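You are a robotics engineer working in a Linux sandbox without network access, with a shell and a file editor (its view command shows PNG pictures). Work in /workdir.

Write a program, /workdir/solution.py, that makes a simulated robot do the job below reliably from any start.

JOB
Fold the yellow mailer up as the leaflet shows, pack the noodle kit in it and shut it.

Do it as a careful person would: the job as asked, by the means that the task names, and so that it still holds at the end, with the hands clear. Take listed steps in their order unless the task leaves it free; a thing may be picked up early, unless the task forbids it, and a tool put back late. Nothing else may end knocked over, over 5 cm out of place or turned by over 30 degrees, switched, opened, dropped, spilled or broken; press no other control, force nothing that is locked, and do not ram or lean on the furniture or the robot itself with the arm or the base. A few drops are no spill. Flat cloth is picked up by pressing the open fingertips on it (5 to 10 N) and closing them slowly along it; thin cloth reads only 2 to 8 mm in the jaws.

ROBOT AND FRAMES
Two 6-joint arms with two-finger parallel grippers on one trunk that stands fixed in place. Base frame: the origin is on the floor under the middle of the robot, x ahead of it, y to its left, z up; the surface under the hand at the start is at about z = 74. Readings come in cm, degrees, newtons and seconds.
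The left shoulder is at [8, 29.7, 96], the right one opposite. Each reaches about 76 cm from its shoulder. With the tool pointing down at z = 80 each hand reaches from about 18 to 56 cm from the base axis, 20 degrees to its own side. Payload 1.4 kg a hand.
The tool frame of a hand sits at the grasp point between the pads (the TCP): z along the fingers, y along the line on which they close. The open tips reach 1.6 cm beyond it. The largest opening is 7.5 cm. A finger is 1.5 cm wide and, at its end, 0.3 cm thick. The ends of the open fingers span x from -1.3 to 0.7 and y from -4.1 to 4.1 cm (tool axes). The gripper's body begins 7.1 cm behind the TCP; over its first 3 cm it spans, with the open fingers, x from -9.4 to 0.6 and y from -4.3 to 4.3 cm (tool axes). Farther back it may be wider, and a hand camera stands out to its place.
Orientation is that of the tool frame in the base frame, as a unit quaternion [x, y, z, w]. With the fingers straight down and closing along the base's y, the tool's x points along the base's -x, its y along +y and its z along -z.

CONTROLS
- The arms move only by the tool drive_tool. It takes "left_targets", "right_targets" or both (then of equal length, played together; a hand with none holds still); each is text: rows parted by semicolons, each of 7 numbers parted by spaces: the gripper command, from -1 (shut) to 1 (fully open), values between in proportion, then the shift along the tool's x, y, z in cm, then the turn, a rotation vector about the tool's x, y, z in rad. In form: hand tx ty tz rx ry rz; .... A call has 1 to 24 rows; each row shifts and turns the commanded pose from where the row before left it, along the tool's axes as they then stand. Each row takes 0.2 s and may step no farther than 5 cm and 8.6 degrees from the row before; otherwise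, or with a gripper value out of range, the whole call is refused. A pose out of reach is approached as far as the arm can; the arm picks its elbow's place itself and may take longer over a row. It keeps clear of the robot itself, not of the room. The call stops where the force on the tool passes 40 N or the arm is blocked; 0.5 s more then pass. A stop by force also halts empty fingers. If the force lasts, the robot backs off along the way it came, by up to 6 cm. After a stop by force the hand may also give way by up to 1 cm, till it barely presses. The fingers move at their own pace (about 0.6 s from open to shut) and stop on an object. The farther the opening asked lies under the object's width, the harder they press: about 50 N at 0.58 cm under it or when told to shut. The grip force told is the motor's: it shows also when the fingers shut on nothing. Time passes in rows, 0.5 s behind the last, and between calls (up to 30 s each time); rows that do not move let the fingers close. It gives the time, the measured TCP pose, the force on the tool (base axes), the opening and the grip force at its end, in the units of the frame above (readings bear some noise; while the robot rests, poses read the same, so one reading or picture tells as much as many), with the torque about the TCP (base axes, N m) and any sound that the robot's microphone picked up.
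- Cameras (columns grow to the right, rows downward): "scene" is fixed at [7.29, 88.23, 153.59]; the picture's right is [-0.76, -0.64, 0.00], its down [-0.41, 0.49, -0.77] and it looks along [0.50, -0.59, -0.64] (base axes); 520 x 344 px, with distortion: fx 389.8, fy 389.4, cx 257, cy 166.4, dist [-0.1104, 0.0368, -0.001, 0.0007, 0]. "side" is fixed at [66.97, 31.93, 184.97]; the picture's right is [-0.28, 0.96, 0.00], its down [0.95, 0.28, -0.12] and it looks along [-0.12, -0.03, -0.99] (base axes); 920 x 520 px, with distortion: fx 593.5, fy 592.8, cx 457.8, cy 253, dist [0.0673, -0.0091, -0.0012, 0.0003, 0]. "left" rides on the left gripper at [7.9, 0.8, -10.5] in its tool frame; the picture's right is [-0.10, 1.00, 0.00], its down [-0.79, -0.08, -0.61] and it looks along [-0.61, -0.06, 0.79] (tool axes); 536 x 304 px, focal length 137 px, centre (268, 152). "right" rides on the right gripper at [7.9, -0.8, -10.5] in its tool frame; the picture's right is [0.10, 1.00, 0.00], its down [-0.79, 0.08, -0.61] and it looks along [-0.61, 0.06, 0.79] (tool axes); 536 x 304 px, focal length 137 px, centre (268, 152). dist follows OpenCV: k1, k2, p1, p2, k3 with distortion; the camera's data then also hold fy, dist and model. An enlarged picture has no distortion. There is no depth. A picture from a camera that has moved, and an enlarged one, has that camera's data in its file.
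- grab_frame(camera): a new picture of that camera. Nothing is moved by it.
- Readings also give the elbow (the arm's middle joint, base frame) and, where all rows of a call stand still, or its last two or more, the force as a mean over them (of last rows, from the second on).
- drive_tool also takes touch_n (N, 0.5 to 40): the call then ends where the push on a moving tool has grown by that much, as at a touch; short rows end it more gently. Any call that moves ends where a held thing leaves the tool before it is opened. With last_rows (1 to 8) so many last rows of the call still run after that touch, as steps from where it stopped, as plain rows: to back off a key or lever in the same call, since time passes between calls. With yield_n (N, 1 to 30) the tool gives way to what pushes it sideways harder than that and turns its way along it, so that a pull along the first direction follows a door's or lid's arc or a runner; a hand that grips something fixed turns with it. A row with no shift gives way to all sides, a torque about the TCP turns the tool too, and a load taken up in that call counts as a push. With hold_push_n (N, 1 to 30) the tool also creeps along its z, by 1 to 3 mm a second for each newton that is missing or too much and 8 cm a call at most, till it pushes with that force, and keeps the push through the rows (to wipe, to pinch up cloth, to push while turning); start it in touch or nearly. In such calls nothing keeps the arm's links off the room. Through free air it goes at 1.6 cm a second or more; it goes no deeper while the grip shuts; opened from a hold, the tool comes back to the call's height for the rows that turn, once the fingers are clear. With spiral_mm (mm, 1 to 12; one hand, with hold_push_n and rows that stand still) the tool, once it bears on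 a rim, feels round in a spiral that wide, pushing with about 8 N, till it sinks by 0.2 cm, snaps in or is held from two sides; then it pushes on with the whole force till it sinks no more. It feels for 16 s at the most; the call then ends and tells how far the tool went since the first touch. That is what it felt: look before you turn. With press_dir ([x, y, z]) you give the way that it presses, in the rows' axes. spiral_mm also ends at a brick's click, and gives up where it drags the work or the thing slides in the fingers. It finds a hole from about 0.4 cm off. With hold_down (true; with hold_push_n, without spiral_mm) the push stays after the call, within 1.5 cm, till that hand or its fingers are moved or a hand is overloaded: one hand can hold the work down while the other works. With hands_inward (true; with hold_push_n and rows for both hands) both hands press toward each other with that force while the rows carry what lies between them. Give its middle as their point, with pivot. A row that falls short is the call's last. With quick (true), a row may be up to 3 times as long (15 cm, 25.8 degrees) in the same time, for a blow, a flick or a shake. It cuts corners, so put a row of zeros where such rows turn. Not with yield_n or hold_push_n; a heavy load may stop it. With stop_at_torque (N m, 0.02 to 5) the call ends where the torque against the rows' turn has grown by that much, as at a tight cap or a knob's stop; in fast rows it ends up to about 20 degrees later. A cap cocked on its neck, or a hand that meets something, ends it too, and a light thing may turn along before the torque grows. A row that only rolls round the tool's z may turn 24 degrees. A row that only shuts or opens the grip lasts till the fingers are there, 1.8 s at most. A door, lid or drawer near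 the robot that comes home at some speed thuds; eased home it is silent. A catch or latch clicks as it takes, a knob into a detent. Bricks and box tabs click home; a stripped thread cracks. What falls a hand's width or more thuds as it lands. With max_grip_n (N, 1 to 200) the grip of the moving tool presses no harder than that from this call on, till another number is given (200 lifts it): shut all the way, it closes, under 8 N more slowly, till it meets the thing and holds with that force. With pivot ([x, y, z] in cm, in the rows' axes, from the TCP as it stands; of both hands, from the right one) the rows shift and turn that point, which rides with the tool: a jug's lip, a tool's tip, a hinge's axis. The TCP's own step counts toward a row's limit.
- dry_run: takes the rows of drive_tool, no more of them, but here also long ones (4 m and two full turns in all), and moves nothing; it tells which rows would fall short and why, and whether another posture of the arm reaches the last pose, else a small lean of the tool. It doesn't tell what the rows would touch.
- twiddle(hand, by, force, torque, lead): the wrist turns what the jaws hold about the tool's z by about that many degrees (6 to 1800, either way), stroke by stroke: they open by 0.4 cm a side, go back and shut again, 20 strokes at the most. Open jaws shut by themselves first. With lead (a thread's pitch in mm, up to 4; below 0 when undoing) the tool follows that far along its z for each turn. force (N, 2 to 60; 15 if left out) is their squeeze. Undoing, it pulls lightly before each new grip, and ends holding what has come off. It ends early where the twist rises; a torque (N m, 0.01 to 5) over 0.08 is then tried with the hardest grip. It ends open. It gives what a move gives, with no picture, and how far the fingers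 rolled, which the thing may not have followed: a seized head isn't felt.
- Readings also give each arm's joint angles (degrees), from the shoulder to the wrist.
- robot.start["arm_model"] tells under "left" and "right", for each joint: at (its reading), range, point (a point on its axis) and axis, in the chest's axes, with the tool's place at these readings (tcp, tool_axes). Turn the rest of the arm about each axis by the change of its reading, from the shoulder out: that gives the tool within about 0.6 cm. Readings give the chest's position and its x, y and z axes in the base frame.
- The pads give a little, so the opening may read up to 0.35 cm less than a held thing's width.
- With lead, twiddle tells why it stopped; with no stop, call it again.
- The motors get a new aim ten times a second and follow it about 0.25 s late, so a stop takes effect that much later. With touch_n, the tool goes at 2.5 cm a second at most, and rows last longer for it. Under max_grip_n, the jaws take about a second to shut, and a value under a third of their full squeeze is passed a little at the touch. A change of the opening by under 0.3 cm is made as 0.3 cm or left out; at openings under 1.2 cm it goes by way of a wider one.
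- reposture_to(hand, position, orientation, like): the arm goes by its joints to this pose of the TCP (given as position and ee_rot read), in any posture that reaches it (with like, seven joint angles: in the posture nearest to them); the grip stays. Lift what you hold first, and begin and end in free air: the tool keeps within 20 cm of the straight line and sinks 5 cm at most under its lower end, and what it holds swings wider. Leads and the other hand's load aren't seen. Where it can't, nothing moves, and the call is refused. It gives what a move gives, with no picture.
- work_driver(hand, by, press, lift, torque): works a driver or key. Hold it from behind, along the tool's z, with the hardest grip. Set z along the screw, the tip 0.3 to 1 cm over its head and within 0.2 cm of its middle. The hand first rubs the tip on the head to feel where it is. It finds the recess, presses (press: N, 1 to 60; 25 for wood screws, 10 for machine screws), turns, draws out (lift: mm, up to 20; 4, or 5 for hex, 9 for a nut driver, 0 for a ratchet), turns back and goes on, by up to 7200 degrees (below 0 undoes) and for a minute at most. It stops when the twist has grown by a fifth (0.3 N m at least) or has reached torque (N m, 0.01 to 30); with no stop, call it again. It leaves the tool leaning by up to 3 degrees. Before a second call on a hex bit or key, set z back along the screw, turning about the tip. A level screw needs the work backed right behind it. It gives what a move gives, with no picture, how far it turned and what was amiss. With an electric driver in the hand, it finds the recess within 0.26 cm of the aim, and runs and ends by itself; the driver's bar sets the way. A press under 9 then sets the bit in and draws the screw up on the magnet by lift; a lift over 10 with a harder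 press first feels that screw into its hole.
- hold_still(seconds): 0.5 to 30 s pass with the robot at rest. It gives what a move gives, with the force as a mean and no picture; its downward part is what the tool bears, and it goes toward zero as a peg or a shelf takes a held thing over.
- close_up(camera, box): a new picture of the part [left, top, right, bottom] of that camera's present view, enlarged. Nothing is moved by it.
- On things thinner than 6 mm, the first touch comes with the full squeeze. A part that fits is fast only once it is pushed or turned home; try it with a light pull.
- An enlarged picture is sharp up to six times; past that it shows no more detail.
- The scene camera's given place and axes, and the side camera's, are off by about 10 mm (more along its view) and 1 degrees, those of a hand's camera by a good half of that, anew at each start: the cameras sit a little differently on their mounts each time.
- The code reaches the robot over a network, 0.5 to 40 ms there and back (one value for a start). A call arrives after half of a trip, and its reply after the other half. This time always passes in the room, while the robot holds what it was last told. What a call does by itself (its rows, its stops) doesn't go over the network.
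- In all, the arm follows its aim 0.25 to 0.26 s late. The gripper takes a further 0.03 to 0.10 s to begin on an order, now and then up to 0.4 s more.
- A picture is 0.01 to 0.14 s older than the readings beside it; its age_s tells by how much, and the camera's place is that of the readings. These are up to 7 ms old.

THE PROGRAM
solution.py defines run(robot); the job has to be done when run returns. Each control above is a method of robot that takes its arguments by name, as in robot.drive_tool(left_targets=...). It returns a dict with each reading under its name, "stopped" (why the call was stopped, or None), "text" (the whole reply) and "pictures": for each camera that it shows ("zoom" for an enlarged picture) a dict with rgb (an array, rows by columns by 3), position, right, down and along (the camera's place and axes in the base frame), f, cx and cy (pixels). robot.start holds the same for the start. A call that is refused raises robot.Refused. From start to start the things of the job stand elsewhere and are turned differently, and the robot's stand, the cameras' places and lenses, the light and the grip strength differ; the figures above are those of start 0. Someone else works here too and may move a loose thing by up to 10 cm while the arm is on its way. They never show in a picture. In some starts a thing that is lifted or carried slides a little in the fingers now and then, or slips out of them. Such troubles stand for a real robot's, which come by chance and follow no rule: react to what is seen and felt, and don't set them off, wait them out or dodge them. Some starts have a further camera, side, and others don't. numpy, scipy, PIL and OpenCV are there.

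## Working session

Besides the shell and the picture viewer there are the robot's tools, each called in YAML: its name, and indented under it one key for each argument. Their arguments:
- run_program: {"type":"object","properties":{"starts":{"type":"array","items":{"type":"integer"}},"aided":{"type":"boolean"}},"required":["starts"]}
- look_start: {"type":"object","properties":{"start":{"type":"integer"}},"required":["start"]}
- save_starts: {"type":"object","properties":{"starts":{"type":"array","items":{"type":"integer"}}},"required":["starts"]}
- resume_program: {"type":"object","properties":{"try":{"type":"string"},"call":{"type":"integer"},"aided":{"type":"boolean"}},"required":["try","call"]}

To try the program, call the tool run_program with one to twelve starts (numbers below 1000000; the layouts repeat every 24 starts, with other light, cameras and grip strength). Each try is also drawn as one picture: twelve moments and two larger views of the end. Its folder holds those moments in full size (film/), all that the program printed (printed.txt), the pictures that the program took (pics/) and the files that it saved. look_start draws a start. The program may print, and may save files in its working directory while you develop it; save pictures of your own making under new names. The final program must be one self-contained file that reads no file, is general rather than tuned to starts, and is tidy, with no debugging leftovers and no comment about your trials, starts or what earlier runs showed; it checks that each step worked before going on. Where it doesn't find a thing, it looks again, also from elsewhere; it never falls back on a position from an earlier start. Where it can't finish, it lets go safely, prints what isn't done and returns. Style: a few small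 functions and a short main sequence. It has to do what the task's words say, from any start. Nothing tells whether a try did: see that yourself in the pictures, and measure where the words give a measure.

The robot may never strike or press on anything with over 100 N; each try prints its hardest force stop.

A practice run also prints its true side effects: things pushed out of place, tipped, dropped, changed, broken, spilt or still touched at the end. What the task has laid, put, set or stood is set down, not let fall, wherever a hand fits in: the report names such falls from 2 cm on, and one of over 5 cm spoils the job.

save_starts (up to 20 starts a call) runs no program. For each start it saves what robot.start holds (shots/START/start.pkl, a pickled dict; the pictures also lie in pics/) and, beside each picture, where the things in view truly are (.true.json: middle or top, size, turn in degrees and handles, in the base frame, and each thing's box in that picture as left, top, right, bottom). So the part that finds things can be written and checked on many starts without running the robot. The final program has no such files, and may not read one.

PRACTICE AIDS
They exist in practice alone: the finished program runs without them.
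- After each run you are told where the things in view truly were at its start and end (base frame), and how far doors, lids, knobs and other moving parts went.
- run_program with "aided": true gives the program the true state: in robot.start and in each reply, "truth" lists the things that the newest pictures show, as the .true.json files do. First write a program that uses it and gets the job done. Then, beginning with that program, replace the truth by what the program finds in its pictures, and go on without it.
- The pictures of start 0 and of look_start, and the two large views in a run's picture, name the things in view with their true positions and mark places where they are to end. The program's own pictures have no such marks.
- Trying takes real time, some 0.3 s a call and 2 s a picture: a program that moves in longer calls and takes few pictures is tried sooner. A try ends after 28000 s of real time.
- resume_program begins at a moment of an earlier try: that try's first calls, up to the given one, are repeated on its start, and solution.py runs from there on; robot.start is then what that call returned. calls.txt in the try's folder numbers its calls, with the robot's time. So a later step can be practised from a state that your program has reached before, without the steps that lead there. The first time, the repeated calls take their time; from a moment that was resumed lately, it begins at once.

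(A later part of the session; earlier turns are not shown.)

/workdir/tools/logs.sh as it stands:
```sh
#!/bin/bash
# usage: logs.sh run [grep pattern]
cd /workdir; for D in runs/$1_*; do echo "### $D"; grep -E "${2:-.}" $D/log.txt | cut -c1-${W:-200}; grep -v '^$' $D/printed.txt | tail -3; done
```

```bash
cd /workdir; W=170 tools/logs.sh 158 'SLIP|^kit |KIT|trouble|TROUBLE|Traceback|!#.*(leant|force|thud|blocked)' | head -150
```

```text
### runs/158_start10
#62 KIT [ 67.4 -23.4  75.4] -50 pitch 1 fit [  7.5   2.5  -1.1 -27.3 -26.9] score 2111/2400 err [ 0.4 -0.2 -0.5] 0 tilt 0
#62 KIT [ 66.9 -23.3  75.9] 131 pitch 0 fit [-4.  -1.7  0.   0.  -1.3] score 2396/2757 err [-0.1 -0.1  0. ] 1 tilt 0
#66 KIT [ 67.  -23.2  75.8] 130 pitch 0 fit [  4.9  -4.6  -2.1 -22.8  47.5] score 2439/2742 err [-0.  -0.  -0.1] 0 tilt 0
#66 KIT [ 67.1 -23.3  75.9] 131 pitch 0 fit [-0.1 -0.9  0.   0.  -0.9] score 3163/3505 err [ 0.1 -0.1  0. ] 1 tilt 0
#83 KIT [ 59.7 -23.9  75.3] -39 pitch -1 fit [  4.4   3.9  -3.1 -30.8 -15.5] score 3102/3432 err [ 0.5 -0.1 -0.6] 0 tilt 0
#83 KIT [ 59.3 -23.9  75.9] 141 pitch 0 fit [-0.3 -1.4  0.   0.  -3.3] score 3228/3690 err [ 0.1 -0.1  0. ] 0 tilt 0
#94 KIT [ 66.7 -25.   75.8] 5 pitch 0 fit [  8.2   1.   -0.2 -29.2 -19.5] score 3434/3948 err [ 0.3 -0.3 -0.1] 0 tilt 0
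#94 KIT [ 66.7 -24.9  75.9] 5 pitch 0 fit [-0.3  0.9  0.   0.   5.1] score 3509/3993 err [ 0.3 -0.2  0. ] 0 tilt 0
#514 KIT [ 66.6 -24.9  75.9] 5 pitch 0 fit [  8.1   1.   -0.2 -28.6 -19.3] score 3497/3949 err [ 0.2 -0.2 -0. ] 0 tilt 0
#514 KIT [ 66.6 -24.8  75.9] 5 pitch 0 fit [-0.1  1.   0.   0.  -6.9] score 3576/4036 err [ 0.2 -0.1  0. ] 0 tilt 0
#523 KIT [ 41.4 -24.7  84.1] -90 pitch 0 fit [ 0.3  0.  -0.   0.6  0. ] score 3461/4970 err [ 0.2 -0.4  0.2] 1 tilt 8
SLIP at 9.70
kit [41.0, -14.4, 80.0] -92.00 31 seen local [14.91 -0.64  0.  ] -1.00
  trouble, kit goes back: injected slip
kit [40.9, -14.5, 80.0] -91.00 31 seen local [15.02 -0.74  0.  ] 0.00
#535 KIT [50.1 -9.5 49.3] -1 pitch 2 fit [  9.7   8.7 -26.6   2.5  89.6] score 1349/1593 err [  9.2   5.  -30.7] 90 tilt 31
#537 KIT [48.4 -4.5 61.7] -22 pitch -51 fit [  6.3   7.6 -13.2 -62.   46.2] score 1144/1343 err [  7.5  10.  -18.3] 69 tilt 31
#543 KIT [49.1 -9.9 51.4] -1 pitch -2 fit [ 10.2   7.7 -24.5  -3.9  90.6] score 1232/1720 err [  8.2   4.6 -28.6] -90 tilt 31
#545 KIT [47.9 -5.5 66.2] -38 pitch -63 fit [  7.5   6.9  -8.5 -68.9  27.7] score 741/1103 err [  7.    9.  -13.8] 53 tilt 31
#550 KIT [ 59.6 -45.7  78.2] -70 pitch 43 fit [  3.5  -4.2   0.5  17.1 -24.4] score 0/0 err [ 18.7 -31.2  -1.8] 21 tilt 31
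#550 KIT [ 39.6 -13.6  75.9] 97 pitch 0 fit [ 21.1  -8.7   0.    0.  -47.3] score 5907/5975 err [-1.3  0.9 -4.1] 8 tilt 31
#554 KIT [ 41.2 -14.5  79.9] -92 pitch 30 fit [-0.1 -0.5 -0.   0.5  3.4] score 4024/4416 err [ 0.3  0.  -0.1] -1 tilt 31
#566 KIT [ 40.  -23.8  76.6] -90 pitch -1 fit [  2.9   1.   -2.4 -27.9 -31.5] score 3725/4095 err [-0.4 -0.2  0.7] 0 tilt 0
#566 KIT [ 40.6 -23.7  75.9] 89 pitch 0 fit [-0.3  0.8  0.   0.   5.3] score 3753/4212 err [ 0.2 -0.1  0. ] -1 tilt 0
#576 KIT [ 40.7 -23.9  84.2] -90 pitch 1 fit [0.2 0.  0.2 0.7 0. ] score 7854/8675 err [ 0.2 -0.1  0.3] 1 tilt 7
#580 KIT [41.3  0.6 84.1] -91 pitch 0 fit [0.2 0.  0.1 0.4 0. ] score 7823/8469 err [ 0.4 -0.   0.2] 0 tilt 7
#584 KIT [41.3  0.6 84.1] -91 pitch 0 fit [0.2 0.  0.2 0.5 0. ] score 7762/8426 err [ 0.4 -0.   0.2] 0 tilt 7
kit [40.9, 0.6, 77.1] -91.00 7 seen local [ 0.02 -1.    0.  ] 0.00
#588 KIT [41.3  0.6 77.2] -91 pitch 0 fit [0.1 0.  0.1 0.4 0. ] score 8012/8482 err [0.4 0.  0.1] 0 tilt 7
kit [40.4, 0.5, 76.1] -91.00 0 seen local [ 0.02 -0.7   0.  ] 1.00
#598 KIT [40.8  0.6 76. ] -91 pitch 1 fit [-0.3 -0.   0.1  1.3  1.5] score 3195/3463 err [ 0.4  0.1 -0.1] 0 tilt 0
#604 KIT [40.9  0.6 75.7] -91 pitch 4 fit [-0.4  0.1 -0.2  3.7  1.5] score 3264/3423 err [ 0.5  0.1 -0.4] 0 tilt 0
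The noodle kit is packed and the mailer is shut.
### runs/158_start16
#63 KIT [ 43.7 -33.5  75.9] -43 pitch 0 fit [  7.6   0.5  -0.5 -29.   17.5] score 1857/2114 err [-0.   0.2  0. ] 1 tilt 0
#63 KIT [ 43.8 -33.8  75.9] 137 pitch 0 fit [-5.7 -0.1  0.   0.  -7.2] score 1871/2122 err [ 0.1 -0.1  0. ] 1 tilt 0
#67 KIT [ 43.6 -34.   75.7] 136 pitch -1 fit [  3.7  -3.1  -3.  -30.3  17. ] score 3399/3784 err [-0.1 -0.3 -0.2] 0 tilt 0
#67 KIT [ 43.6 -33.9  75.9] 136 pitch 0 fit [ 0.  -0.5  0.   0.   4.2] score 3378/3930 err [-0.1 -0.2  0. ] 0 tilt 0
#78 KIT [ 67.1 -25.5  75.6] 5 pitch 0 fit [  8.4   0.3  -0.4 -28.6 -20. ] score 2687/3172 err [ 0.1 -0.2 -0.3] 1 tilt 0
#78 KIT [ 66.9 -25.5  75.9] 4 pitch 0 fit [-0.1  0.3  0.   0.   4.2] score 2713/3271 err [-0.1 -0.2  0. ] 0 tilt 0
#493 KIT [ 67.1 -25.5  75.6] 4 pitch 0 fit [  8.5   0.3  -0.3 -29.1 -20.6] score 2719/3173 err [ 0.1 -0.2 -0.3] 0 tilt 0
#493 KIT [ 66.7 -25.5  75.9] 4 pitch 0 fit [-0.1  0.4  0.   0.  -7.9] score 2749/3316 err [-0.3 -0.2  0. ] 0 tilt 0
#502 KIT [ 41.9 -24.   84. ] -90 pitch 0 fit [-0.2  0.  -0.   0.3  0. ] score 2222/2643 err [ 0.1 -0.6  0.1] 0 tilt 7
SLIP at 6.00
kit [41.8, -6.0, 80.3] -89.00 32 seen local [ 6.4 -0.7  0. ] 1.00
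  trouble, kit goes back: injected slip
kit [41.8, -6.0, 80.3] -89.00 32 seen local [ 6.4 -0.7  0. ] 1.00
#514 KIT [41.9 -5.3 79.2] -90 pitch -35 fit [  6.5  -0.1   3.6 -35.   -0. ] score 4186/4342 err [ 0.1  0.7 -1.1] -1 tilt 32
#516 KIT [41.9 -4.2 77.4] -89 pitch -31 fit [  5.4  -0.1   1.8 -31.3   0.8] score 3817/3870 err [ 0.1  1.8 -2.9] 0 tilt 32
#522 KIT [41.9 -5.6 79.4] -90 pitch -35 fit [  6.8  -0.1   3.9 -35.3   0. ] score 4056/4256 err [ 0.1  0.4 -0.9] -1 tilt 32
#524 KIT [41.9 -5.1 79. ] -89 pitch -34 fit [  6.3  -0.1   3.4 -33.9   0.4] score 3843/3974 err [ 0.1  0.9 -1.3] 0 tilt 32
#529 KIT [ 59.9 -50.6  75. ] -74 pitch 47 fit [  8.7  -7.1  -0.1  22.4 -25.7] score 0/0 err [ 18.1 -44.6  -5.3] 15 tilt 32
#529 KIT [47.8  9.6 75.9] 97 pitch 0 fit [20.5  5.6  0.   0.  12.7] score -242/438 err [ 6.  15.6 -4.4] 6 tilt 32
#531 KIT [ 33.4 -22.2  81.1] -92 pitch 41 fit [ 2.8 -9.4  3.2 11.5 -6.2] score 0/0 err [ -8.4 -16.2   0.8] -3 tilt 32
#531 KIT [ 38.2 -33.9  75.9] 91 pitch 0 fit [-11.    4.4   0.    0.    6.9] score -159/355 err [ -3.6 -27.9  -4.4] 0 tilt 32
#535 KIT [42.2 -5.9 79.1] 91 pitch 31 fit [4.1 2.7 1.5 1.2 5.8] score 2694/2948 err [ 0.4  0.1 -1.2] 0 tilt 32
#539 KIT [41.9 -6.2 80.3] 91 pitch 32 fit [-0.4  0.9  0.3  2.1 -4.3] score 1651/1991 err [ 0.1 -0.2  0. ] 0 tilt 32
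#551 KIT [ 40.4 -24.4  77.8] -89 pitch -1 fit [  2.3   0.3  -1.4 -28.7 -30.6] score 3001/3825 err [-1.2 -0.6  1.9] 1 tilt 0
#551 KIT [ 41.5 -24.2  75.9] 90 pitch 0 fit [-0.1  1.   0.   0.  -5.7] score 3127/3672 err [-0.1 -0.4  0. ] 0 tilt 0
#561 KIT [ 42.  -24.2  84. ] -89 pitch 1 fit [ 0.   0.  -0.   0.8  0. ] score 4766/5174 err [ 0.1 -0.4  0.1] 1 tilt 7
#565 KIT [41.9 -0.2 84.2] -90 pitch -2 fit [ 0.4  0.  -0.1 -1.6  0. ] score 4547/5170 err [ 0.1 -0.7  0.3] -1 tilt 7
#569 KIT [41.7  0.2 83.9] -89 pitch 1 fit [ 0.1  0.  -0.   0.4  0. ] score 4499/5159 err [ 0.2 -0.4  0.3] 0 tilt 7
kit [41.7, 0.3, 76.6] -90.00 7 seen local [-0.  -0.8  0. ] 0.00
#573 KIT [41.6  0.1 76.8] -90 pitch 0 fit [ 0.   0.  -0.6  0.5  0. ] score 4889/5151 err [-0.1 -0.2  0.2] 0 tilt 7
  !#574 stopped in row 3 (right hand): the force on the tool changed by as much as was asked; the commanded pose now lies on the row's line, as far along as the tool got
kit [41.7, 0.4, 76.1] -90.00 0 seen local [-0.  -0.7  0. ] 0.00
#583 KIT [41.8  0.3 75.7] -90 pitch 3 fit [-0.3 -0.  -0.2  2.8 -0.3] score 2855/2990 err [ 0.1 -0.1 -0.4] 0 tilt 0
#589 KIT [41.8  0.3 75.9] -90 pitch 1 fit [-0.2 -0.1  0.   1.3 -0.2] score 2828/3001 err [ 0.1 -0.1 -0.2] 0 tilt 0
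The noodle kit is packed and the mailer is shut.
### runs/158_start18
#63 KIT [ 53.4 -16.   75.6] -18 pitch 1 fit [  3.9   1.1  -3.  -28.5 -18.3] score 3014/3276 err [ 0.1 -0.2 -0.3] 0 tilt 0
#63 KIT [ 53.1 -15.9  75.9] 162 pitch 0 fit [0.9 0.6 0.  0.  5.6] score 2929/3500 err [-0.2 -0.1  0. ] 0 tilt 0
#74 KIT [ 67.  -25.4  75.4] 5 pitch -1 fit [  4.6   0.2  -2.8 -27.6 -32.4] score 3235/3611 err [ 0.1 -0.5 -0.5] 0 tilt 0
#74 KIT [ 66.9 -25.4  75.9] 5 pitch 0 fit [-0.1 -1.1  0.   0.   4.6] score 2975/3696 err [-0.  -0.5  0. ] 0 tilt 0
  !#264  the right forearm leant on something, up to 4 N
#537 KIT [ 67.2 -25.3  75.5] 5 pitch -2 fit [  4.8   0.2  -2.6 -28.8 -32.8] score 3246/3634 err [ 0.3 -0.4 -0.4] 0 tilt 0
#537 KIT [ 66.7 -25.2  75.9] 5 pitch 0 fit [-0.3 -0.9  0.   0.   4.6] score 2978/3780 err [-0.2 -0.3  0. ] 0 tilt 0
#546 KIT [ 41.7 -23.   83.7] -89 pitch 3 fit [-1.   0.  -0.1  3.   0. ] score 3144/3480 err [0.1 0.4 0. ] 0 tilt 8
SLIP at 13.20
kit [41.9, -15.4, 79.7] 89.00 28 seen local [15.79 -0.78  0.  ] -2.00
  trouble, kit goes back: injected slip
kit [43.1, -15.9, 79.6] 84.00 26 seen local [16.41  0.31  0.  ] -7.00
#558 KIT [ 54.5 -15.8   9.2] -45 pitch 31 fit [ 15.6  11.6 -66.4  33.5  39.2] score 137/190 err [ 11.4   0.1 -70.4] 51 tilt 26
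#560 KIT [51.9 -7.8 35.7] -65 pitch -6 fit [  8.7   9.6 -40.2  -6.6  23.8] score 8/95 err [  8.8   8.1 -43.9] 31 tilt 26
#566 KIT [ 49.3 -16.   47.6] -67 pitch 3 fit [ 16.7   6.8 -28.3   2.6  21.8] score 318/456 err [  6.2  -0.1 -32. ] 29 tilt 26
#568 KIT [ 51.  -12.9  50.4] -70 pitch 64 fit [ 12.    8.4 -24.4  64.4  10.4] score 0/0 err [  7.9   3.  -29.2] 26 tilt 26
#573 KIT [ 39.2 -28.6  68.7] 122 pitch -3 fit [ 18.2  -2.   -2.7 -29.1 -35.6] score 0/0 err [ -3.9 -12.7 -10.9] 38 tilt 26
#573 KIT [ 36.5 -32.   75.9] 165 pitch 0 fit [15.9 -0.9  0.   0.  -2.5] score 0/0 err [ -6.6 -16.1  -3.7] 81 tilt 26
#575 KIT [ 40.5 -13.7  78.5] 78 pitch -39 fit [ -0.8   2.3  -1.9 -68.  -29.8] score 7472/9002 err [-2.6  2.2 -1.1] -6 tilt 26
#575 KIT [ 42.1 -15.   75.9] 94 pitch 0 fit [-0.6 -1.2  0.   0.  -2.1] score 6719/7745 err [-1.   0.9 -3.7] 10 tilt 26
#579 KIT [ 43.3 -15.9  79.3] -95 pitch 27 fit [ 1.5  0.8  0.2 -2.6  0.7] score 4395/4692 err [ 0.2 -0.  -0.3] 1 tilt 26
#591 KIT [ 42.  -23.4  75.3] -88 pitch 4 fit [  3.4   3.3  -3.6 -25.  -16.3] score 3649/4132 err [ 0.3 -0.1 -0.6] 1 tilt 0
#591 KIT [ 41.8 -23.5  75.9] 91 pitch 0 fit [-0.2 -1.8  0.   0.  -4.8] score 3979/4460 err [ 0.1 -0.2  0. ] 0 tilt 0
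#601 KIT [ 41.9 -23.2  83.6] -89 pitch 2 fit [-0.3  0.  -0.1  1.5  0. ] score 6059/6383 err [ 0.2  0.2 -0.3] 0 tilt 7
#605 KIT [41.4  0.7 84.4] -89 pitch -1 fit [ 0.   0.  -0.  -0.4  0. ] score 5956/6537 err [ 0.1  0.  -0. ] 0 tilt 8
#615 KIT [41.3  0.8 84.3] -89 pitch 0 fit [ 0.2  0.   0.1 -0.   0. ] score 5887/6786 err [ 0.2 -0.1  0.3] -1 tilt 7
kit [41.3, 1.1, 77.2] 92.00 7 seen local [-0.62 -1.19  0.  ] 1.00
#619 KIT [41.3  1.  77.5] -89 pitch 0 fit [ 0.3  0.   0.1 -0.4  0. ] score 6364/6477 err [ 0.  -0.1  0.3] -1 tilt 7
kit [41.2, 1.1, 76.1] 91.00 0 seen local [-0.69 -0.71  0.  ] 2.00
#629 KIT [41.3  1.1 76.6] -90 pitch 0 fit [-0.5 -0.2  0.7 -0.5  0.8] score 3292/3346 err [ 0.1 -0.   0.5] -1 tilt 0
kit [39.9, 0.4, 76.1] 88.00 0 seen local [-0.14 -0.91  0.  ] 2.00
#644 KIT [39.9  0.4 76.6] -92 pitch -2 fit [-0.  -0.6  0.8 -1.5  1.6] score 3452/3487 err [-0.  -0.   0.5] 0 tilt 0
The noodle kit is packed and the mailer is shut.
### runs/158_start2
#63 KIT [ 48.7 -12.1  75.5] 26 pitch -4 fit [  5.8   1.8  -2.  -33.6 -11. ] score 2739/4316 err [ 0.3 -0.2 -0.4] 1 tilt 0
#63 KIT [ 48.4 -12.1  75.9] 26 pitch 0 fit [0.5 0.6 0.  0.  1.7] score 2676/4354 err [ 0.  -0.2  0. ] 1 tilt 0
#74 KIT [ 67.1 -26.6  75.5] 8 pitch 2 fit [  8.   -0.6  -0.7 -27.  -16.8] score 3155/3488 err [ 0.5 -2.1 -0.4] 2 tilt 0
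#74 KIT [ 66.7 -24.7  75.9] 6 pitch 0 fit [ 0.1  1.1  0.   0.  -5.6] score 2987/3635 err [ 0.1 -0.2  0. ] 0 tilt 0
#484 KIT [ 66.9 -26.7  75.9] 9 pitch 1 fit [  7.7  -0.7  -0.4 -27.9 -15.3] score 2870/3602 err [ 0.3 -2.2  0. ] 3 tilt 0
#484 KIT [ 66.5 -24.7  75.9] 6 pitch 0 fit [-0.1  1.2  0.   0.  -6.4] score 2990/3706 err [-0.1 -0.2  0. ] 0 tilt 0
#493 KIT [ 41.2 -23.9  83.2] -90 pitch 0 fit [-0.3  0.  -0.7  0.4  0. ] score 2498/4003 err [ 0.2 -0.  -0.3] 0 tilt 8
SLIP at 17.50
kit [40.5, -19.2, 79.0] -93.00 22 seen local [19.2 -1.4  0. ] -3.00
  trouble, kit goes back: injected slip
kit [40.5, -19.2, 79.0] -93.00 22 seen local [19.2 -1.4  0. ] -3.00
#505 KIT [  71.4   11.4 -214.1] 48 pitch 81 fit [ -13.5   29.7 -287.9 -262.3  -26.6] score 0/0 err [  30.9   30.6 -293.1] -39 tilt 22
#507 KIT [43.6  3.2 76.6] -101 pitch -52 fit [ -1.9   2.1   1.4 -51.9  -7.7] score 0/0 err [ 3.1 22.4 -2.4] -8 tilt 22
#513 KIT [61.9 29.4 77.6] 65 pitch -28 fit [ -28.6   22.     3.8 -113.1   87.6] score 0/0 err [21.4 48.6 -1.4] -22 tilt 22
#515 KIT [56.4 -8.8 31.6] 43 pitch 87 fit [  6.8  15.  -42.3  91.8   3.1] score 0/0 err [ 15.9  10.4 -47.4] -44 tilt 22
#520 KIT [ 37.3 -41.8  52.9] 164 pitch 12 fit [ 16.6  15.6 -21.7 -14.5  31.5] score 0/0 err [ -3.2 -22.6 -26.1] 77 tilt 22
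#520 KIT [ 40.3 -24.7  75.9] 138 pitch 0 fit [14.1 -0.2  0.   0.  -5.5] score 0/0 err [-0.2 -5.5 -3.1] 51 tilt 22
#522 KIT [ 40.7 -19.5  79.5] 89 pitch -12 fit [ -1.7   2.3  -1.7 -40.7 -20.5] score 5661/6543 err [ 0.2 -0.3  0.5] 2 tilt 22
#526 KIT [ 40.4 -19.3  79.2] -90 pitch 26 fit [ 3.6 -1.7  1.2 -3.5 -5.5] score 3173/3719 err [-0.1 -0.1  0.2] 3 tilt 22
#538 KIT [ 39.4 -24.2  78.6] -81 pitch 14 fit [  1.    0.5  -1.1 -14.  -20.5] score 2992/4169 err [-1.6 -0.2  2.7] 9 tilt 0
#538 KIT [ 40.9 -24.2  75.9] 91 pitch 0 fit [ 0.   0.7  0.   0.  -4.9] score 3228/3937 err [-0.1 -0.2  0. ] 1 tilt 0
#548 KIT [ 41.  -24.   83.9] -90 pitch 1 fit [-0.2  0.  -0.1  0.9  0. ] score 6250/6863 err [ 0.1  0.  -0.1] 1 tilt 7
#552 KIT [41.   0.3 84. ] -90 pitch 0 fit [-0.2  0.  -0.1  1.1  0. ] score 6137/6838 err [ 0.1  0.1 -0. ] 1 tilt 8
#556 KIT [41.1  0.4 84. ] -90 pitch 0 fit [-0.3  0.  -0.1  1.4  0. ] score 6149/6815 err [0.2 0.1 0. ] 1 tilt 8
kit [41.0, 0.1, 77.3] -91.00 8 seen local [-0.1 -0.9  0. ] -1.00
#560 KIT [41.1  0.1 77.3] -90 pitch 0 fit [-0.2  0.  -0.1  1.4  0. ] score 6245/6853 err [ 0.1  0.  -0. ] 1 tilt 8
kit [40.7, 0.1, 76.1] -91.00 0 seen local [-0.09 -0.7   0.  ] 0.00
#570 KIT [41.   0.3 75.8] -90 pitch 4 fit [-0.5  0.1 -0.1  3.8  0.9] score 3225/3413 err [ 0.3  0.2 -0.3] 1 tilt 0
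kit [39.8, -0.6, 76.1] -90.00 0 seen local [ 0.62 -0.99  0.  ] 1.00
#585 KIT [40.1 -0.5 75.8] -90 pitch 4 fit [ 0.3 -0.2 -0.1  3.6  1.1] score 3443/3697 err [ 0.3  0.1 -0.3] 0 tilt 0
The noodle kit is packed and the mailer is shut.
### runs/158_start32
#62 KIT [ 46.6 -19.4  74.3] -17 pitch -16 fit [  4.2  -0.4  -4.2 -45.5  -5.2] score 3227/5349 err [-0.1 -2.  -1.6] 1 tilt 0
#62 KIT [ 46.8 -17.4  75.9] 162 pitch 0 fit [ 0.3 -1.2  0.   0.  -6. ] score 3303/5670 err [ 0.1 -0.   0. ] 0 tilt 0
#73 KIT [ 66.7 -25.   75.7] 5 pitch 0 fit [  8.3   0.9  -0.4 -28.9 -19.8] score 3048/3640 err [ 0.2 -0.3 -0.2] 0 tilt 0
#73 KIT [ 66.6 -25.   75.9] 4 pitch 0 fit [-0.1  0.9  0.   0.  -7.7] score 3066/3687 err [ 0.1 -0.3  0. ] -1 tilt 0
#511 KIT [ 66.7 -24.9  75.6] 6 pitch 1 fit [  8.3   1.   -0.4 -28.1 -19.1] score 2996/3536 err [ 0.2 -0.2 -0.3] 1 tilt 0
#511 KIT [ 66.6 -24.8  75.9] 5 pitch 0 fit [-0.4  1.   0.   0.   5.3] score 3023/3650 err [ 0.1 -0.1  0. ] 0 tilt 0
#520 KIT [ 41.3 -24.1  84. ] -90 pitch 0 fit [ 0.3  0.  -0.   0.3  0. ] score 1142/3918 err [-0.1 -0.5  0.2] -1 tilt 7
SLIP at 16.30
kit [41.2, -17.0, 79.3] -90.00 25 seen local [17.4 -0.8  0. ] 0.00
  trouble, kit goes back: injected slip
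kit [41.2, -17.0, 79.3] -90.00 25 seen local [17.4 -0.8  0. ] 0.00
#532 KIT [56.6 32.2 71.3] 82 pitch -6 fit [ -31.4   17.1   -3.1 -108.2  130.9] score -21/230 err [15.4 49.2 -8. ] -8 tilt 25
#534 KIT [ 43.2 -10.   45.5] -36 pitch 16 fit [ 10.    1.5 -30.4  18.5  52.2] score -17/29 err [  2.    7.  -33.8] 54 tilt 25
```

```bash
cd /workdir; sed -n 330,760p src/steps.py
```

```text
        arms.move(hand, [rocked(depth, lean + rock)] * 2, max_grip_n=grip)
        angles(arms, 'down %.1f' % depth, hands=[hand], cam=hand)  #dev
    release(arms, hand, arms.pose(hand))


def side_crease(f, hand):
    return Crease(f.at(10.6 * SIDE[hand], -2), -SIDE[hand] * f.x)


def raise_side(mailer, hand):
    """One hand tips the mailer up by its front wall, so that the other gets under a side and swings it up."""
    arms, holder = mailer.arms, other(hand)
    with holding_wall(mailer, holder) as f:
        root, bearing = side_crease(f, hand), arms.aim(holder)
        arms.move(holder, [lifted(arms.pose(holder), 4)], step=1.5)
        get_under(arms, hand, root, 12.6)
        arms.move(holder, [bearing], step=1.5)
        sweep(arms, hand, root, [(11.3, 20, 66), (11, 40, 68), (10, 60, 68), (8, 75, 65), (5, 80, 62)])
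        arms.move(hand, [(root.at(15, 30), root.axes(62))])


def roll_side(mailer, hand):
    """Swings a side up and rolls its inner wall over the ears into the slots."""
    arms, clicks = mailer.arms, mailer.arms.clicks
    with holding_wall(mailer, other(hand)) as f:
        stand_lid(mailer, hand)
        root = side_crease(f, hand)
        arms.gap[hand] = 0
        arms.travel({hand: (root.at(15, 10), root.axes(63))}, 13)
        sweep(arms, hand, root, [(9.5, 15, 63), (9.5, 38, 68), (5, 38, 66), (5, 60, 65), (5.2, 80, 62), (8.8, 78, 62)])
        seat_tabs(arms, hand, root, roll_over(arms, hand, root), lambda: arms.clicks > clicks)


# ---- The kit ----

def kit_grip(kit, tilt):
    """The jaws close across the kit; the tool leans toward the kit's own x."""
    return combined(kit, (1.3 * UP, tool_axes((1, 0), (tilt, 0, 0))))


def plan_kit_grip(kit, goal):
    """The kit, named from its better end, and the tool's tilt with which the right hand takes it to a goal; or None.
    At a propped kit the tool neither stands upright nor lies low, and in the tray it leans away from the lid."""
    ends = sorted((kit[1][:, 0], -kit[1][:, 0]), key=lambda x: -x @ goal.x)
    for x, tilt in product(ends, (25, 35, 40)):
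        y, rise = unit(np.cross(UP, x)), np.degrees(np.arcsin(x[2]))
        end = kit[0], turn(x, 5 * (rise > 10)) @ np.stack([x, y, np.cross(x, y)], 1)
        tilt = np.clip(tilt, min(40, rise + 5), rise + 55)
        way = [kit_grip(blend(end, goal.pose, share), tilt) for share in np.linspace(0, 1, 5)]
        if min(slack('right', pose) for pose in way + [lifted(way[0], 7), lifted(way[-1], 7)]) > 6:
            return end, tilt
    return None


def draw_kit(arms, kit):
    """Draws a kit that is out of the jaws' reach nearer, by a fingertip on the far side of its nearer end."""
    toward = toward_shoulder('right', kit[0])
    along, across, _ = toward @ kit[1]
    spot = kit[0] + kit[1] @ (4.5 * np.sign(along), -1.8 * across, KIT_HEIGHT)
    pose = leaning('right', lambda lean: [(spot + height * UP, tool_axes(np.cross(UP, toward), lean * toward)) for height in (0, 3)], 40)[0]
    arms.gap['right'] = 0
    arms.travel({'right': lifted(pose, 2)}, 8)
    tip, axes = arms.feel_down({'right': lifted(pose, 1)})['right']
    arms.move('right', [loaded('right', (tip + way * toward, axes), -7 * UP) for way in np.arange(0, 10.1, .5)])
    angles(arms, 'drawn', hands=['right'])  #dev
    arms.move('right', [arms.pose('right'), lifted(arms.pose('right'), 8)])


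def holds_kit(arms):
    return KIT_HEIGHT - .5 < arms.width('right') < KIT_WIDTH + .6 and 'left the tool' not in str(arms.reply['stopped'])


def shut_on_kit(arms, grip):
    """Lowers the open jaws round the kit and shuts them gently. Tells whether they hold it."""
    if not arms.lower('right', grip):
        return False
    arms.move('right', [grip, (*grip, 0), grip, grip], step=2, max_grip_n=12)
    angles(arms, 'kit gripped', hands=['right'])  #dev
    return holds_kit(arms)


def grip_kit(arms, spot, goal):
    """Finds the kit and takes it in the right hand. Gives its pose and the tool's tilt.
    A kit that is propped up is first laid flat at the goal."""
    for _ in range(6):
        kit = find_kit(arms, spot)
        spot, plan = kit[0], plan_kit_grip(kit, goal)
        if plan is None:
            draw_kit(arms, kit)
            spot = spot + 10 * toward_shoulder('right', spot)
            continue
        grip = kit_grip(*plan)
        arms.gap['right'] = WIDEST
        arms.travel({'right': lifted(grip, 5)}, OVER_LID)
        if shut_on_kit(arms, grip):
            if not is_propped(kit):
                return plan
            with suppress(Trouble):
                carry_kit(arms, *plan, goal, 8)
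            put_kit(arms, goal, plan[1])
            spot = goal.place
        leave_kit(arms)
    raise Trouble('the noodle kit could not be gripped')


def leave_kit(arms):
    pose = arms.aim('right')
    arms.move('right', [pose, (*lifted(pose, .1), WIDEST), lifted(pose, .1), lifted(pose, 10.5)], step=1.5)


def carry_kit(arms, kit, tilt, goal, height):
    arms.move('right', [lifted(kit_grip(blend(kit, goal.pose, share), tilt), height) for share in np.linspace(0, 1, 5)], step=2)


def put_kit(arms, goal, tilt):
    """Sets the kit down at a goal, if the hand still has it."""
    grip = kit_grip(goal.pose, tilt)
    if holds_kit(arms):
        if np.linalg.norm((arms.aim('right')[0] - grip[0])[:2]) > 4:
            arms.travel({'right': lifted(grip, 8)}, 15)
        arms.lower('right', grip)


def set_kit_aside(arms):
    """Clears the table for the blank. The kit is carried just above the table."""
    kit, tilt = grip_kit(arms, vec(50, -15, TABLE_Z), KIT_REST)
    carry_kit(arms, kit, tilt, KIT_REST, .9)
    put_kit(arms, KIT_REST, tilt)
    leave_kit(arms)


def kit_is_aside(arms):
    return np.linalg.norm(find_kit(arms, KIT_REST.place)[0] - KIT_REST.place) < 5


def seen_hold(arms, hold):
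    """The tool's pose in the frame of the held kit, which may have slid a little in the jaws.
    What is red beyond its far end belongs to the room."""
    guess, view = combined(arms.pose('right'), relative((np.zeros(3), np.eye(3)), hold)), take_view(arms, 'right')
    far_end = view.pixels(guess[0] + guess[1] @ (-KIT_LENGTH / 2, 0, KIT_HEIGHT))
    view.proof['red'][int(far_end[1]) + 1:] = -.3
    kit = holds_kit(arms) and match_kit([view], guess, (1, 0, 1, 8, 0), .2)
    if not kit or np.linalg.norm(kit[0] - guess[0]) > 3 or kit[1][:, 2] @ guess[1][:, 2] < cos(15):
        raise Trouble('the noodle kit has slipped')
    return relative(arms.pose('right'), kit)


def lower_into_tray(mailer, hold):
    """Takes the held kit in over the right side and down, with an eye on both the kit and the mailer."""
    def held_at(along, height):
        f = mailer.frame
        return combined((f.at(along, -.3, height), turn(f.x, 8) @ f.axes), seen)

    arms, seen = mailer.arms, hold
    for along in (24, -.4, -.4):
        mailer.look(hands=['left'])
        arms.move('right', [lifted(arms.aim('right'), max(0, TABLE_Z + 8 - arms.aim('right')[0][2])), held_at(along, 8.3)], step=2)
        seen = seen_hold(arms, hold)
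    if not arms.lower('right', held_at(-.4, 1.5)):
        raise Trouble('the noodle kit does not go in')
    angles(arms, 'kit over', hands=['right']);true_kit(arms)  #dev
    seen_hold(arms, hold)
    arms.lower('right', held_at(-.4, .3))


def seen_in_tray(mailer):
    """The kit's place in the mailer's frame, if it is seen to lie in the tray."""
    arms, f = mailer.arms, mailer.look()
    for lean in (4, 18):
        arms.travel({'right': (f.at(0, -1.5, 13), tool_axes(f.x, lean * f.x - 10 * f.y))}, OVER_LID)
        kit = match_kit([take_view(arms, 'right')], (f.at(0, -.5), f.axes), (1, 1.5, 1, 8, 6))
        if kit and (np.abs(f.local(kit[0])) < (2.5, 4.5, 1.6)).all():
            return tuple(f.local(kit[0])[:2])
    return None


def centre_kit(mailer):
    """Shifts a kit that lies toward one side of the tray to the middle, so that a wing can pass either end."""
    def grip(along, height):
        return kit_grip((f.at(along, place[1], height), turn(f.x, 8) @ f.axes), 25)

    arms, place, f = mailer.arms, seen_in_tray(mailer), mailer.frame
    if place and abs(place[0]) > .5:
        arms.move('right', [grip(place[0], 7)])
        if shut_on_kit(arms, grip(place[0], .3)):
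            arms.move('right', [grip(place[0], 1.2), grip(0, 1.2)], step=.5)
            arms.lower('right', grip(0, .3))
        leave_kit(arms)
        angles(arms, 'kit centred', hands=['right']);true_kit(arms)  #dev


def pack_kit(mailer):
    arms, f = mailer.arms, bring_home(mailer)
    beside = Frame(*f.at(24, -1)[:2], f.yaw)
    kit, tilt = grip_kit(arms, KIT_REST.place, beside)
    try:
        carry_kit(arms, kit, tilt, beside, .9 if np.linalg.norm(kit[0] - f.place) > 18 else 8)
        lower_into_tray(mailer, relative(kit_grip(kit, tilt), kit))
    except Trouble as trouble:
        note('  trouble, kit goes back:', trouble)  #dev
        put_kit(arms, beside, tilt)
    leave_kit(arms)
    angles(arms, 'kit in', hands=['right']);true_kit(arms)  #dev
    centre_kit(mailer)


def kit_is_packed(mailer):
    place = seen_in_tray(mailer)
    stand_by(mailer.arms)
    return place is not None


# ---- The lid ----

def crease_wings(mailer):
    """Both hands pinch a wing and twist it forward."""
    def grip(hand, wing):
        return wing_grip(f, hand, wing)

    arms, f = mailer.arms, bring_home(mailer)
    arms.gap.update(left=6, right=6)
    arms.travel({hand: lifted(backed(grip(hand, 0), 3), 3) for hand in HANDS}, 19)
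    arms.move_both({hand: [grip(hand, 0), (*grip(hand, 0), 0), grip(hand, 0)] for hand in HANDS}, max_grip_n=25)
    angles(arms, 'wings pinched', hands=HANDS)  #dev
    arms.move_both({hand: [lifted(grip(hand, wing), -.3) for wing in range(10, 101, 10)] for hand in HANDS})
    arms.wait(3)
    angles(arms, 'wings in', hands=HANDS)  #dev
    arms.move_both({hand: [grip(hand, 85), grip(hand, 70), grip(hand, 55), (*grip(hand, 55), 4), backed(grip(hand, 55), 6)] for hand in HANDS})


# A wing is pressed in by rows of (the jaws' place across the lid, the rear fingertip's room behind it, opening).
WING_PRESS = [(17.5, 1.5, 3.2), (13.6, 1.5, 3.5), (12.5, 1.5, 4.6), (11.5, 1.6, 5.4), (10, 1.6, 5.5), (8.5, 1.4, 4.9),
              (6.5, .5, 3.5), (5.2, .3, 3.2), (5.2, .1, 2.7)]


def press_wing(mailer, hand):
    """Folds a wing nearly flat against the lid, so that it springs back to about a right angle."""
    def jaws(x, behind, gap):
        return f.at(x * SIDE[hand], 6.6 + behind - gap / 2, 14.3), tool_axes(SIDE[hand] * f.x, 62 * SIDE[hand] * f.x), gap

    arms = mailer.arms
    with holding_wall(mailer, other(hand)) as f:
        arms.gap[hand] = WING_PRESS[0][2]
        arms.travel({hand: jaws(*WING_PRESS[0])}, 16)
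        arms.move(hand, [jaws(*row) for row in WING_PRESS], step=1)
        arms.wait(8)
        angles(arms, 'pressed', hands=[hand], cam=hand)  #dev
        arms.move(hand, [jaws(5.2, 1.2, 4.4), jaws(16.5, 1.2, 4.4)], step=2)


def crease_tuck(mailer):
    def grip(tuck, lid, sink=0.):
        pose = swung((f.at(1, 6.6, 20.9), tool_axes(f.x, 28 * f.x)), f.at(0, 6.6, 19.25), f.x, tuck)
        tip, axes = swung(lifted(pose, -sink), f.at(0, 6.6, 6.3), f.x, lid)
        return tip + trailing, axes

    arms, f, trailing = mailer.arms, bring_home(mailer), 0
    arms.gap['right'] = 6
    arms.travel({'right': backed(grip(15, 0), 5.5)}, OVER_LID)
    arms.move('right', [backed(grip(15, 0), 1)])
    trailing = arms.lag('right')
    shut_on_card(arms, 'right', [grip(15, 0)])
    angles(arms, 'tuck pinched', hands=['right'])  #dev
    arms.move('right', [grip(tuck, -tuck / 4.4, 1.2) for tuck in range(30, 111, 10)])
    arms.wait(10)
    angles(arms, 'tuck over', hands=['right'])  #dev
    arms.move('right', [grip(80, -5, .7), grip(60, 15, .7), grip(60, 5), (*grip(60, 5), 4), backed(grip(60, 5), 6)])


def shut_lid(mailer):
    """Takes the lid's front crease between the fingertips, leads the tuck flap in behind the front wall,
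    then presses the lid home with the rear fingertip."""
    def way(angle):
        return cos(angle) * UP - sin(angle) * f.y

    def astride(lid, tuck, spare=0.):
        lean = max(0, lid - 30)
        front = hinge + 12.95 * way(lid) + 3.5 * way(lid + tuck)
        gap = 3.5 * sin(tuck) / cos(lid - lean) + spare
        return front + gap / 2 * way(lean - 90), turn(f.x, lean) @ tool_axes(f.x, 35 * f.x), gap

    def on_lid(lid, lean=0, gap=WIDEST):
        return hinge + 9.2 * way(lid) - gap / 2 * way(lean - 90), turn(f.x, lean) @ tool_axes(f.x, 35 * f.x), gap

    arms, f = mailer.arms, bring_home(mailer) if mailer.folds.get('lid', 0) < 20 else mailer.frame
    hinge, lid, tuck = f.at(1.5, 6.6, 6.8), mailer.folds.get('lid', 0), mailer.folds['tuck']
    first = astride(lid, tuck, 1.5)
    arms.gap['right'] = first[2]
    arms.travel({'right': backed(first, 2)}, OVER_LID)
    rows = [(lid, tuck, 1.5), (min(lid, 55), max(tuck, 100), .7), (np.clip(lid, 15, 55), 112)]
    for row in rows + [(angle, 120) for angle in (30, 45, 55, 62, 69) if angle >= min(lid, 55)] + [(75, 115)]:
        arms.follow('right', [astride(*row)], step=1, max_grip_n=15)
        angles(arms, str(np.round(row)), hands=['right'], cam='scene')  #dev
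    arms.follow('right', [on_lid(76, 25, 4.8), on_lid(78)], step=1)
    angles(arms, 'opened', hands=['right'], cam='scene')  #dev
    trailing = arms.lag('right')
    for lid in range(82, 101, 2):
        tip, axes, _ = on_lid(lid)
        arms.move('right', [(tip + trailing, axes)], step=1)
        angles(arms, 'press %d' % lid, hands=['right'], cam='scene')  #dev
        if lid > 86 and arms.force('right')[2] > 10:
            break
    arms.wait(20)
    arms.move('right', [lifted(arms.aim('right'), 8)], step=1.5)


# ---- The job ----

def attempt(arms, what, step, done, tries=5):
    """Does a step until it is seen to have worked."""
    for _ in range(tries):
        try:
            step()
        except Trouble as trouble:
            note('  trouble in', what, trouble)  #dev
            let_go(arms)
        if done():
            return
    raise Trouble(what)


def fold(mailer, step, wanted, others=()):
    """Works on creases until each stands at its wanted angle at least. Others give meanwhile and come to about their angle."""
    def done():
        mailer.look({**{name: least + 12 for name, least in wanted.items()}, **dict(others)})
        return all(mailer.folds[name] > least for name, least in wanted.items())

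    attempt(mailer.arms, 'not folded: ' + ', '.join(wanted), step, done)


def lock_side(mailer, hand):
    def done():
        mailer.look({f'{hand} side': 90, f'{hand} rim': 88, f'{hand} liner': 92, 'back': 88})
        return mailer.arms.clicks > clicks

    clicks = mailer.arms.clicks
    attempt(mailer.arms, f'the {hand} side is not locked', partial(roll_side, mailer, hand), done)


def fold_tray(mailer):
    fold(mailer, partial(raise_ends, mailer), {'back': 4, 'front': 12})
    fold(mailer, partial(fold_back_wall, mailer), {'back': 72}, {'lid': 0, 'left back ear': -10, 'right back ear': -10})
    fold(mailer, partial(fold_front_wall, mailer), {'front': 68})
    for hand in HANDS[::-1]:
        fold(mailer, partial(fold_ears, mailer, hand), {f'{hand} front ear': 72, f'{hand} back ear': 72}, {'back': 80})
    for hand in HANDS:
        fold(mailer, partial(raise_side, mailer, hand), {f'{hand} side': 22}, {'back': 80})
    for hand in HANDS:
        lock_side(mailer, hand)


def fold_lid(mailer):
    fold(mailer, partial(crease_wings, mailer), {'left wing': 38, 'right wing': 38})
    for hand in HANDS[::-1]:
        fold(mailer, partial(press_wing, mailer, hand), {f'{hand} wing': 66})
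    fold(mailer, partial(crease_tuck, mailer), {'tuck': 45})
    fold(mailer, partial(shut_lid, mailer), {'lid': 80, 'tuck': 78})


def run(robot):
    arms = Arms(robot)
    try:
        mailer = Mailer(arms, calibrate(arms))
        mailer = resumed(mailer)  #dev
        attempt(arms, 'the noodle kit is in the way', partial(set_kit_aside, arms), partial(kit_is_aside, arms))
        fold_tray(mailer)
        attempt(arms, 'the noodle kit is not packed', partial(pack_kit, mailer), partial(kit_is_packed, mailer))
        fold_lid(mailer)
        print('The noodle kit is packed and the mailer is shut.')
    except Trouble as trouble:
        note('TROUBLE', trouble)  #dev
        let_go(arms)
        print(f'The job is not finished; {trouble}.')
```

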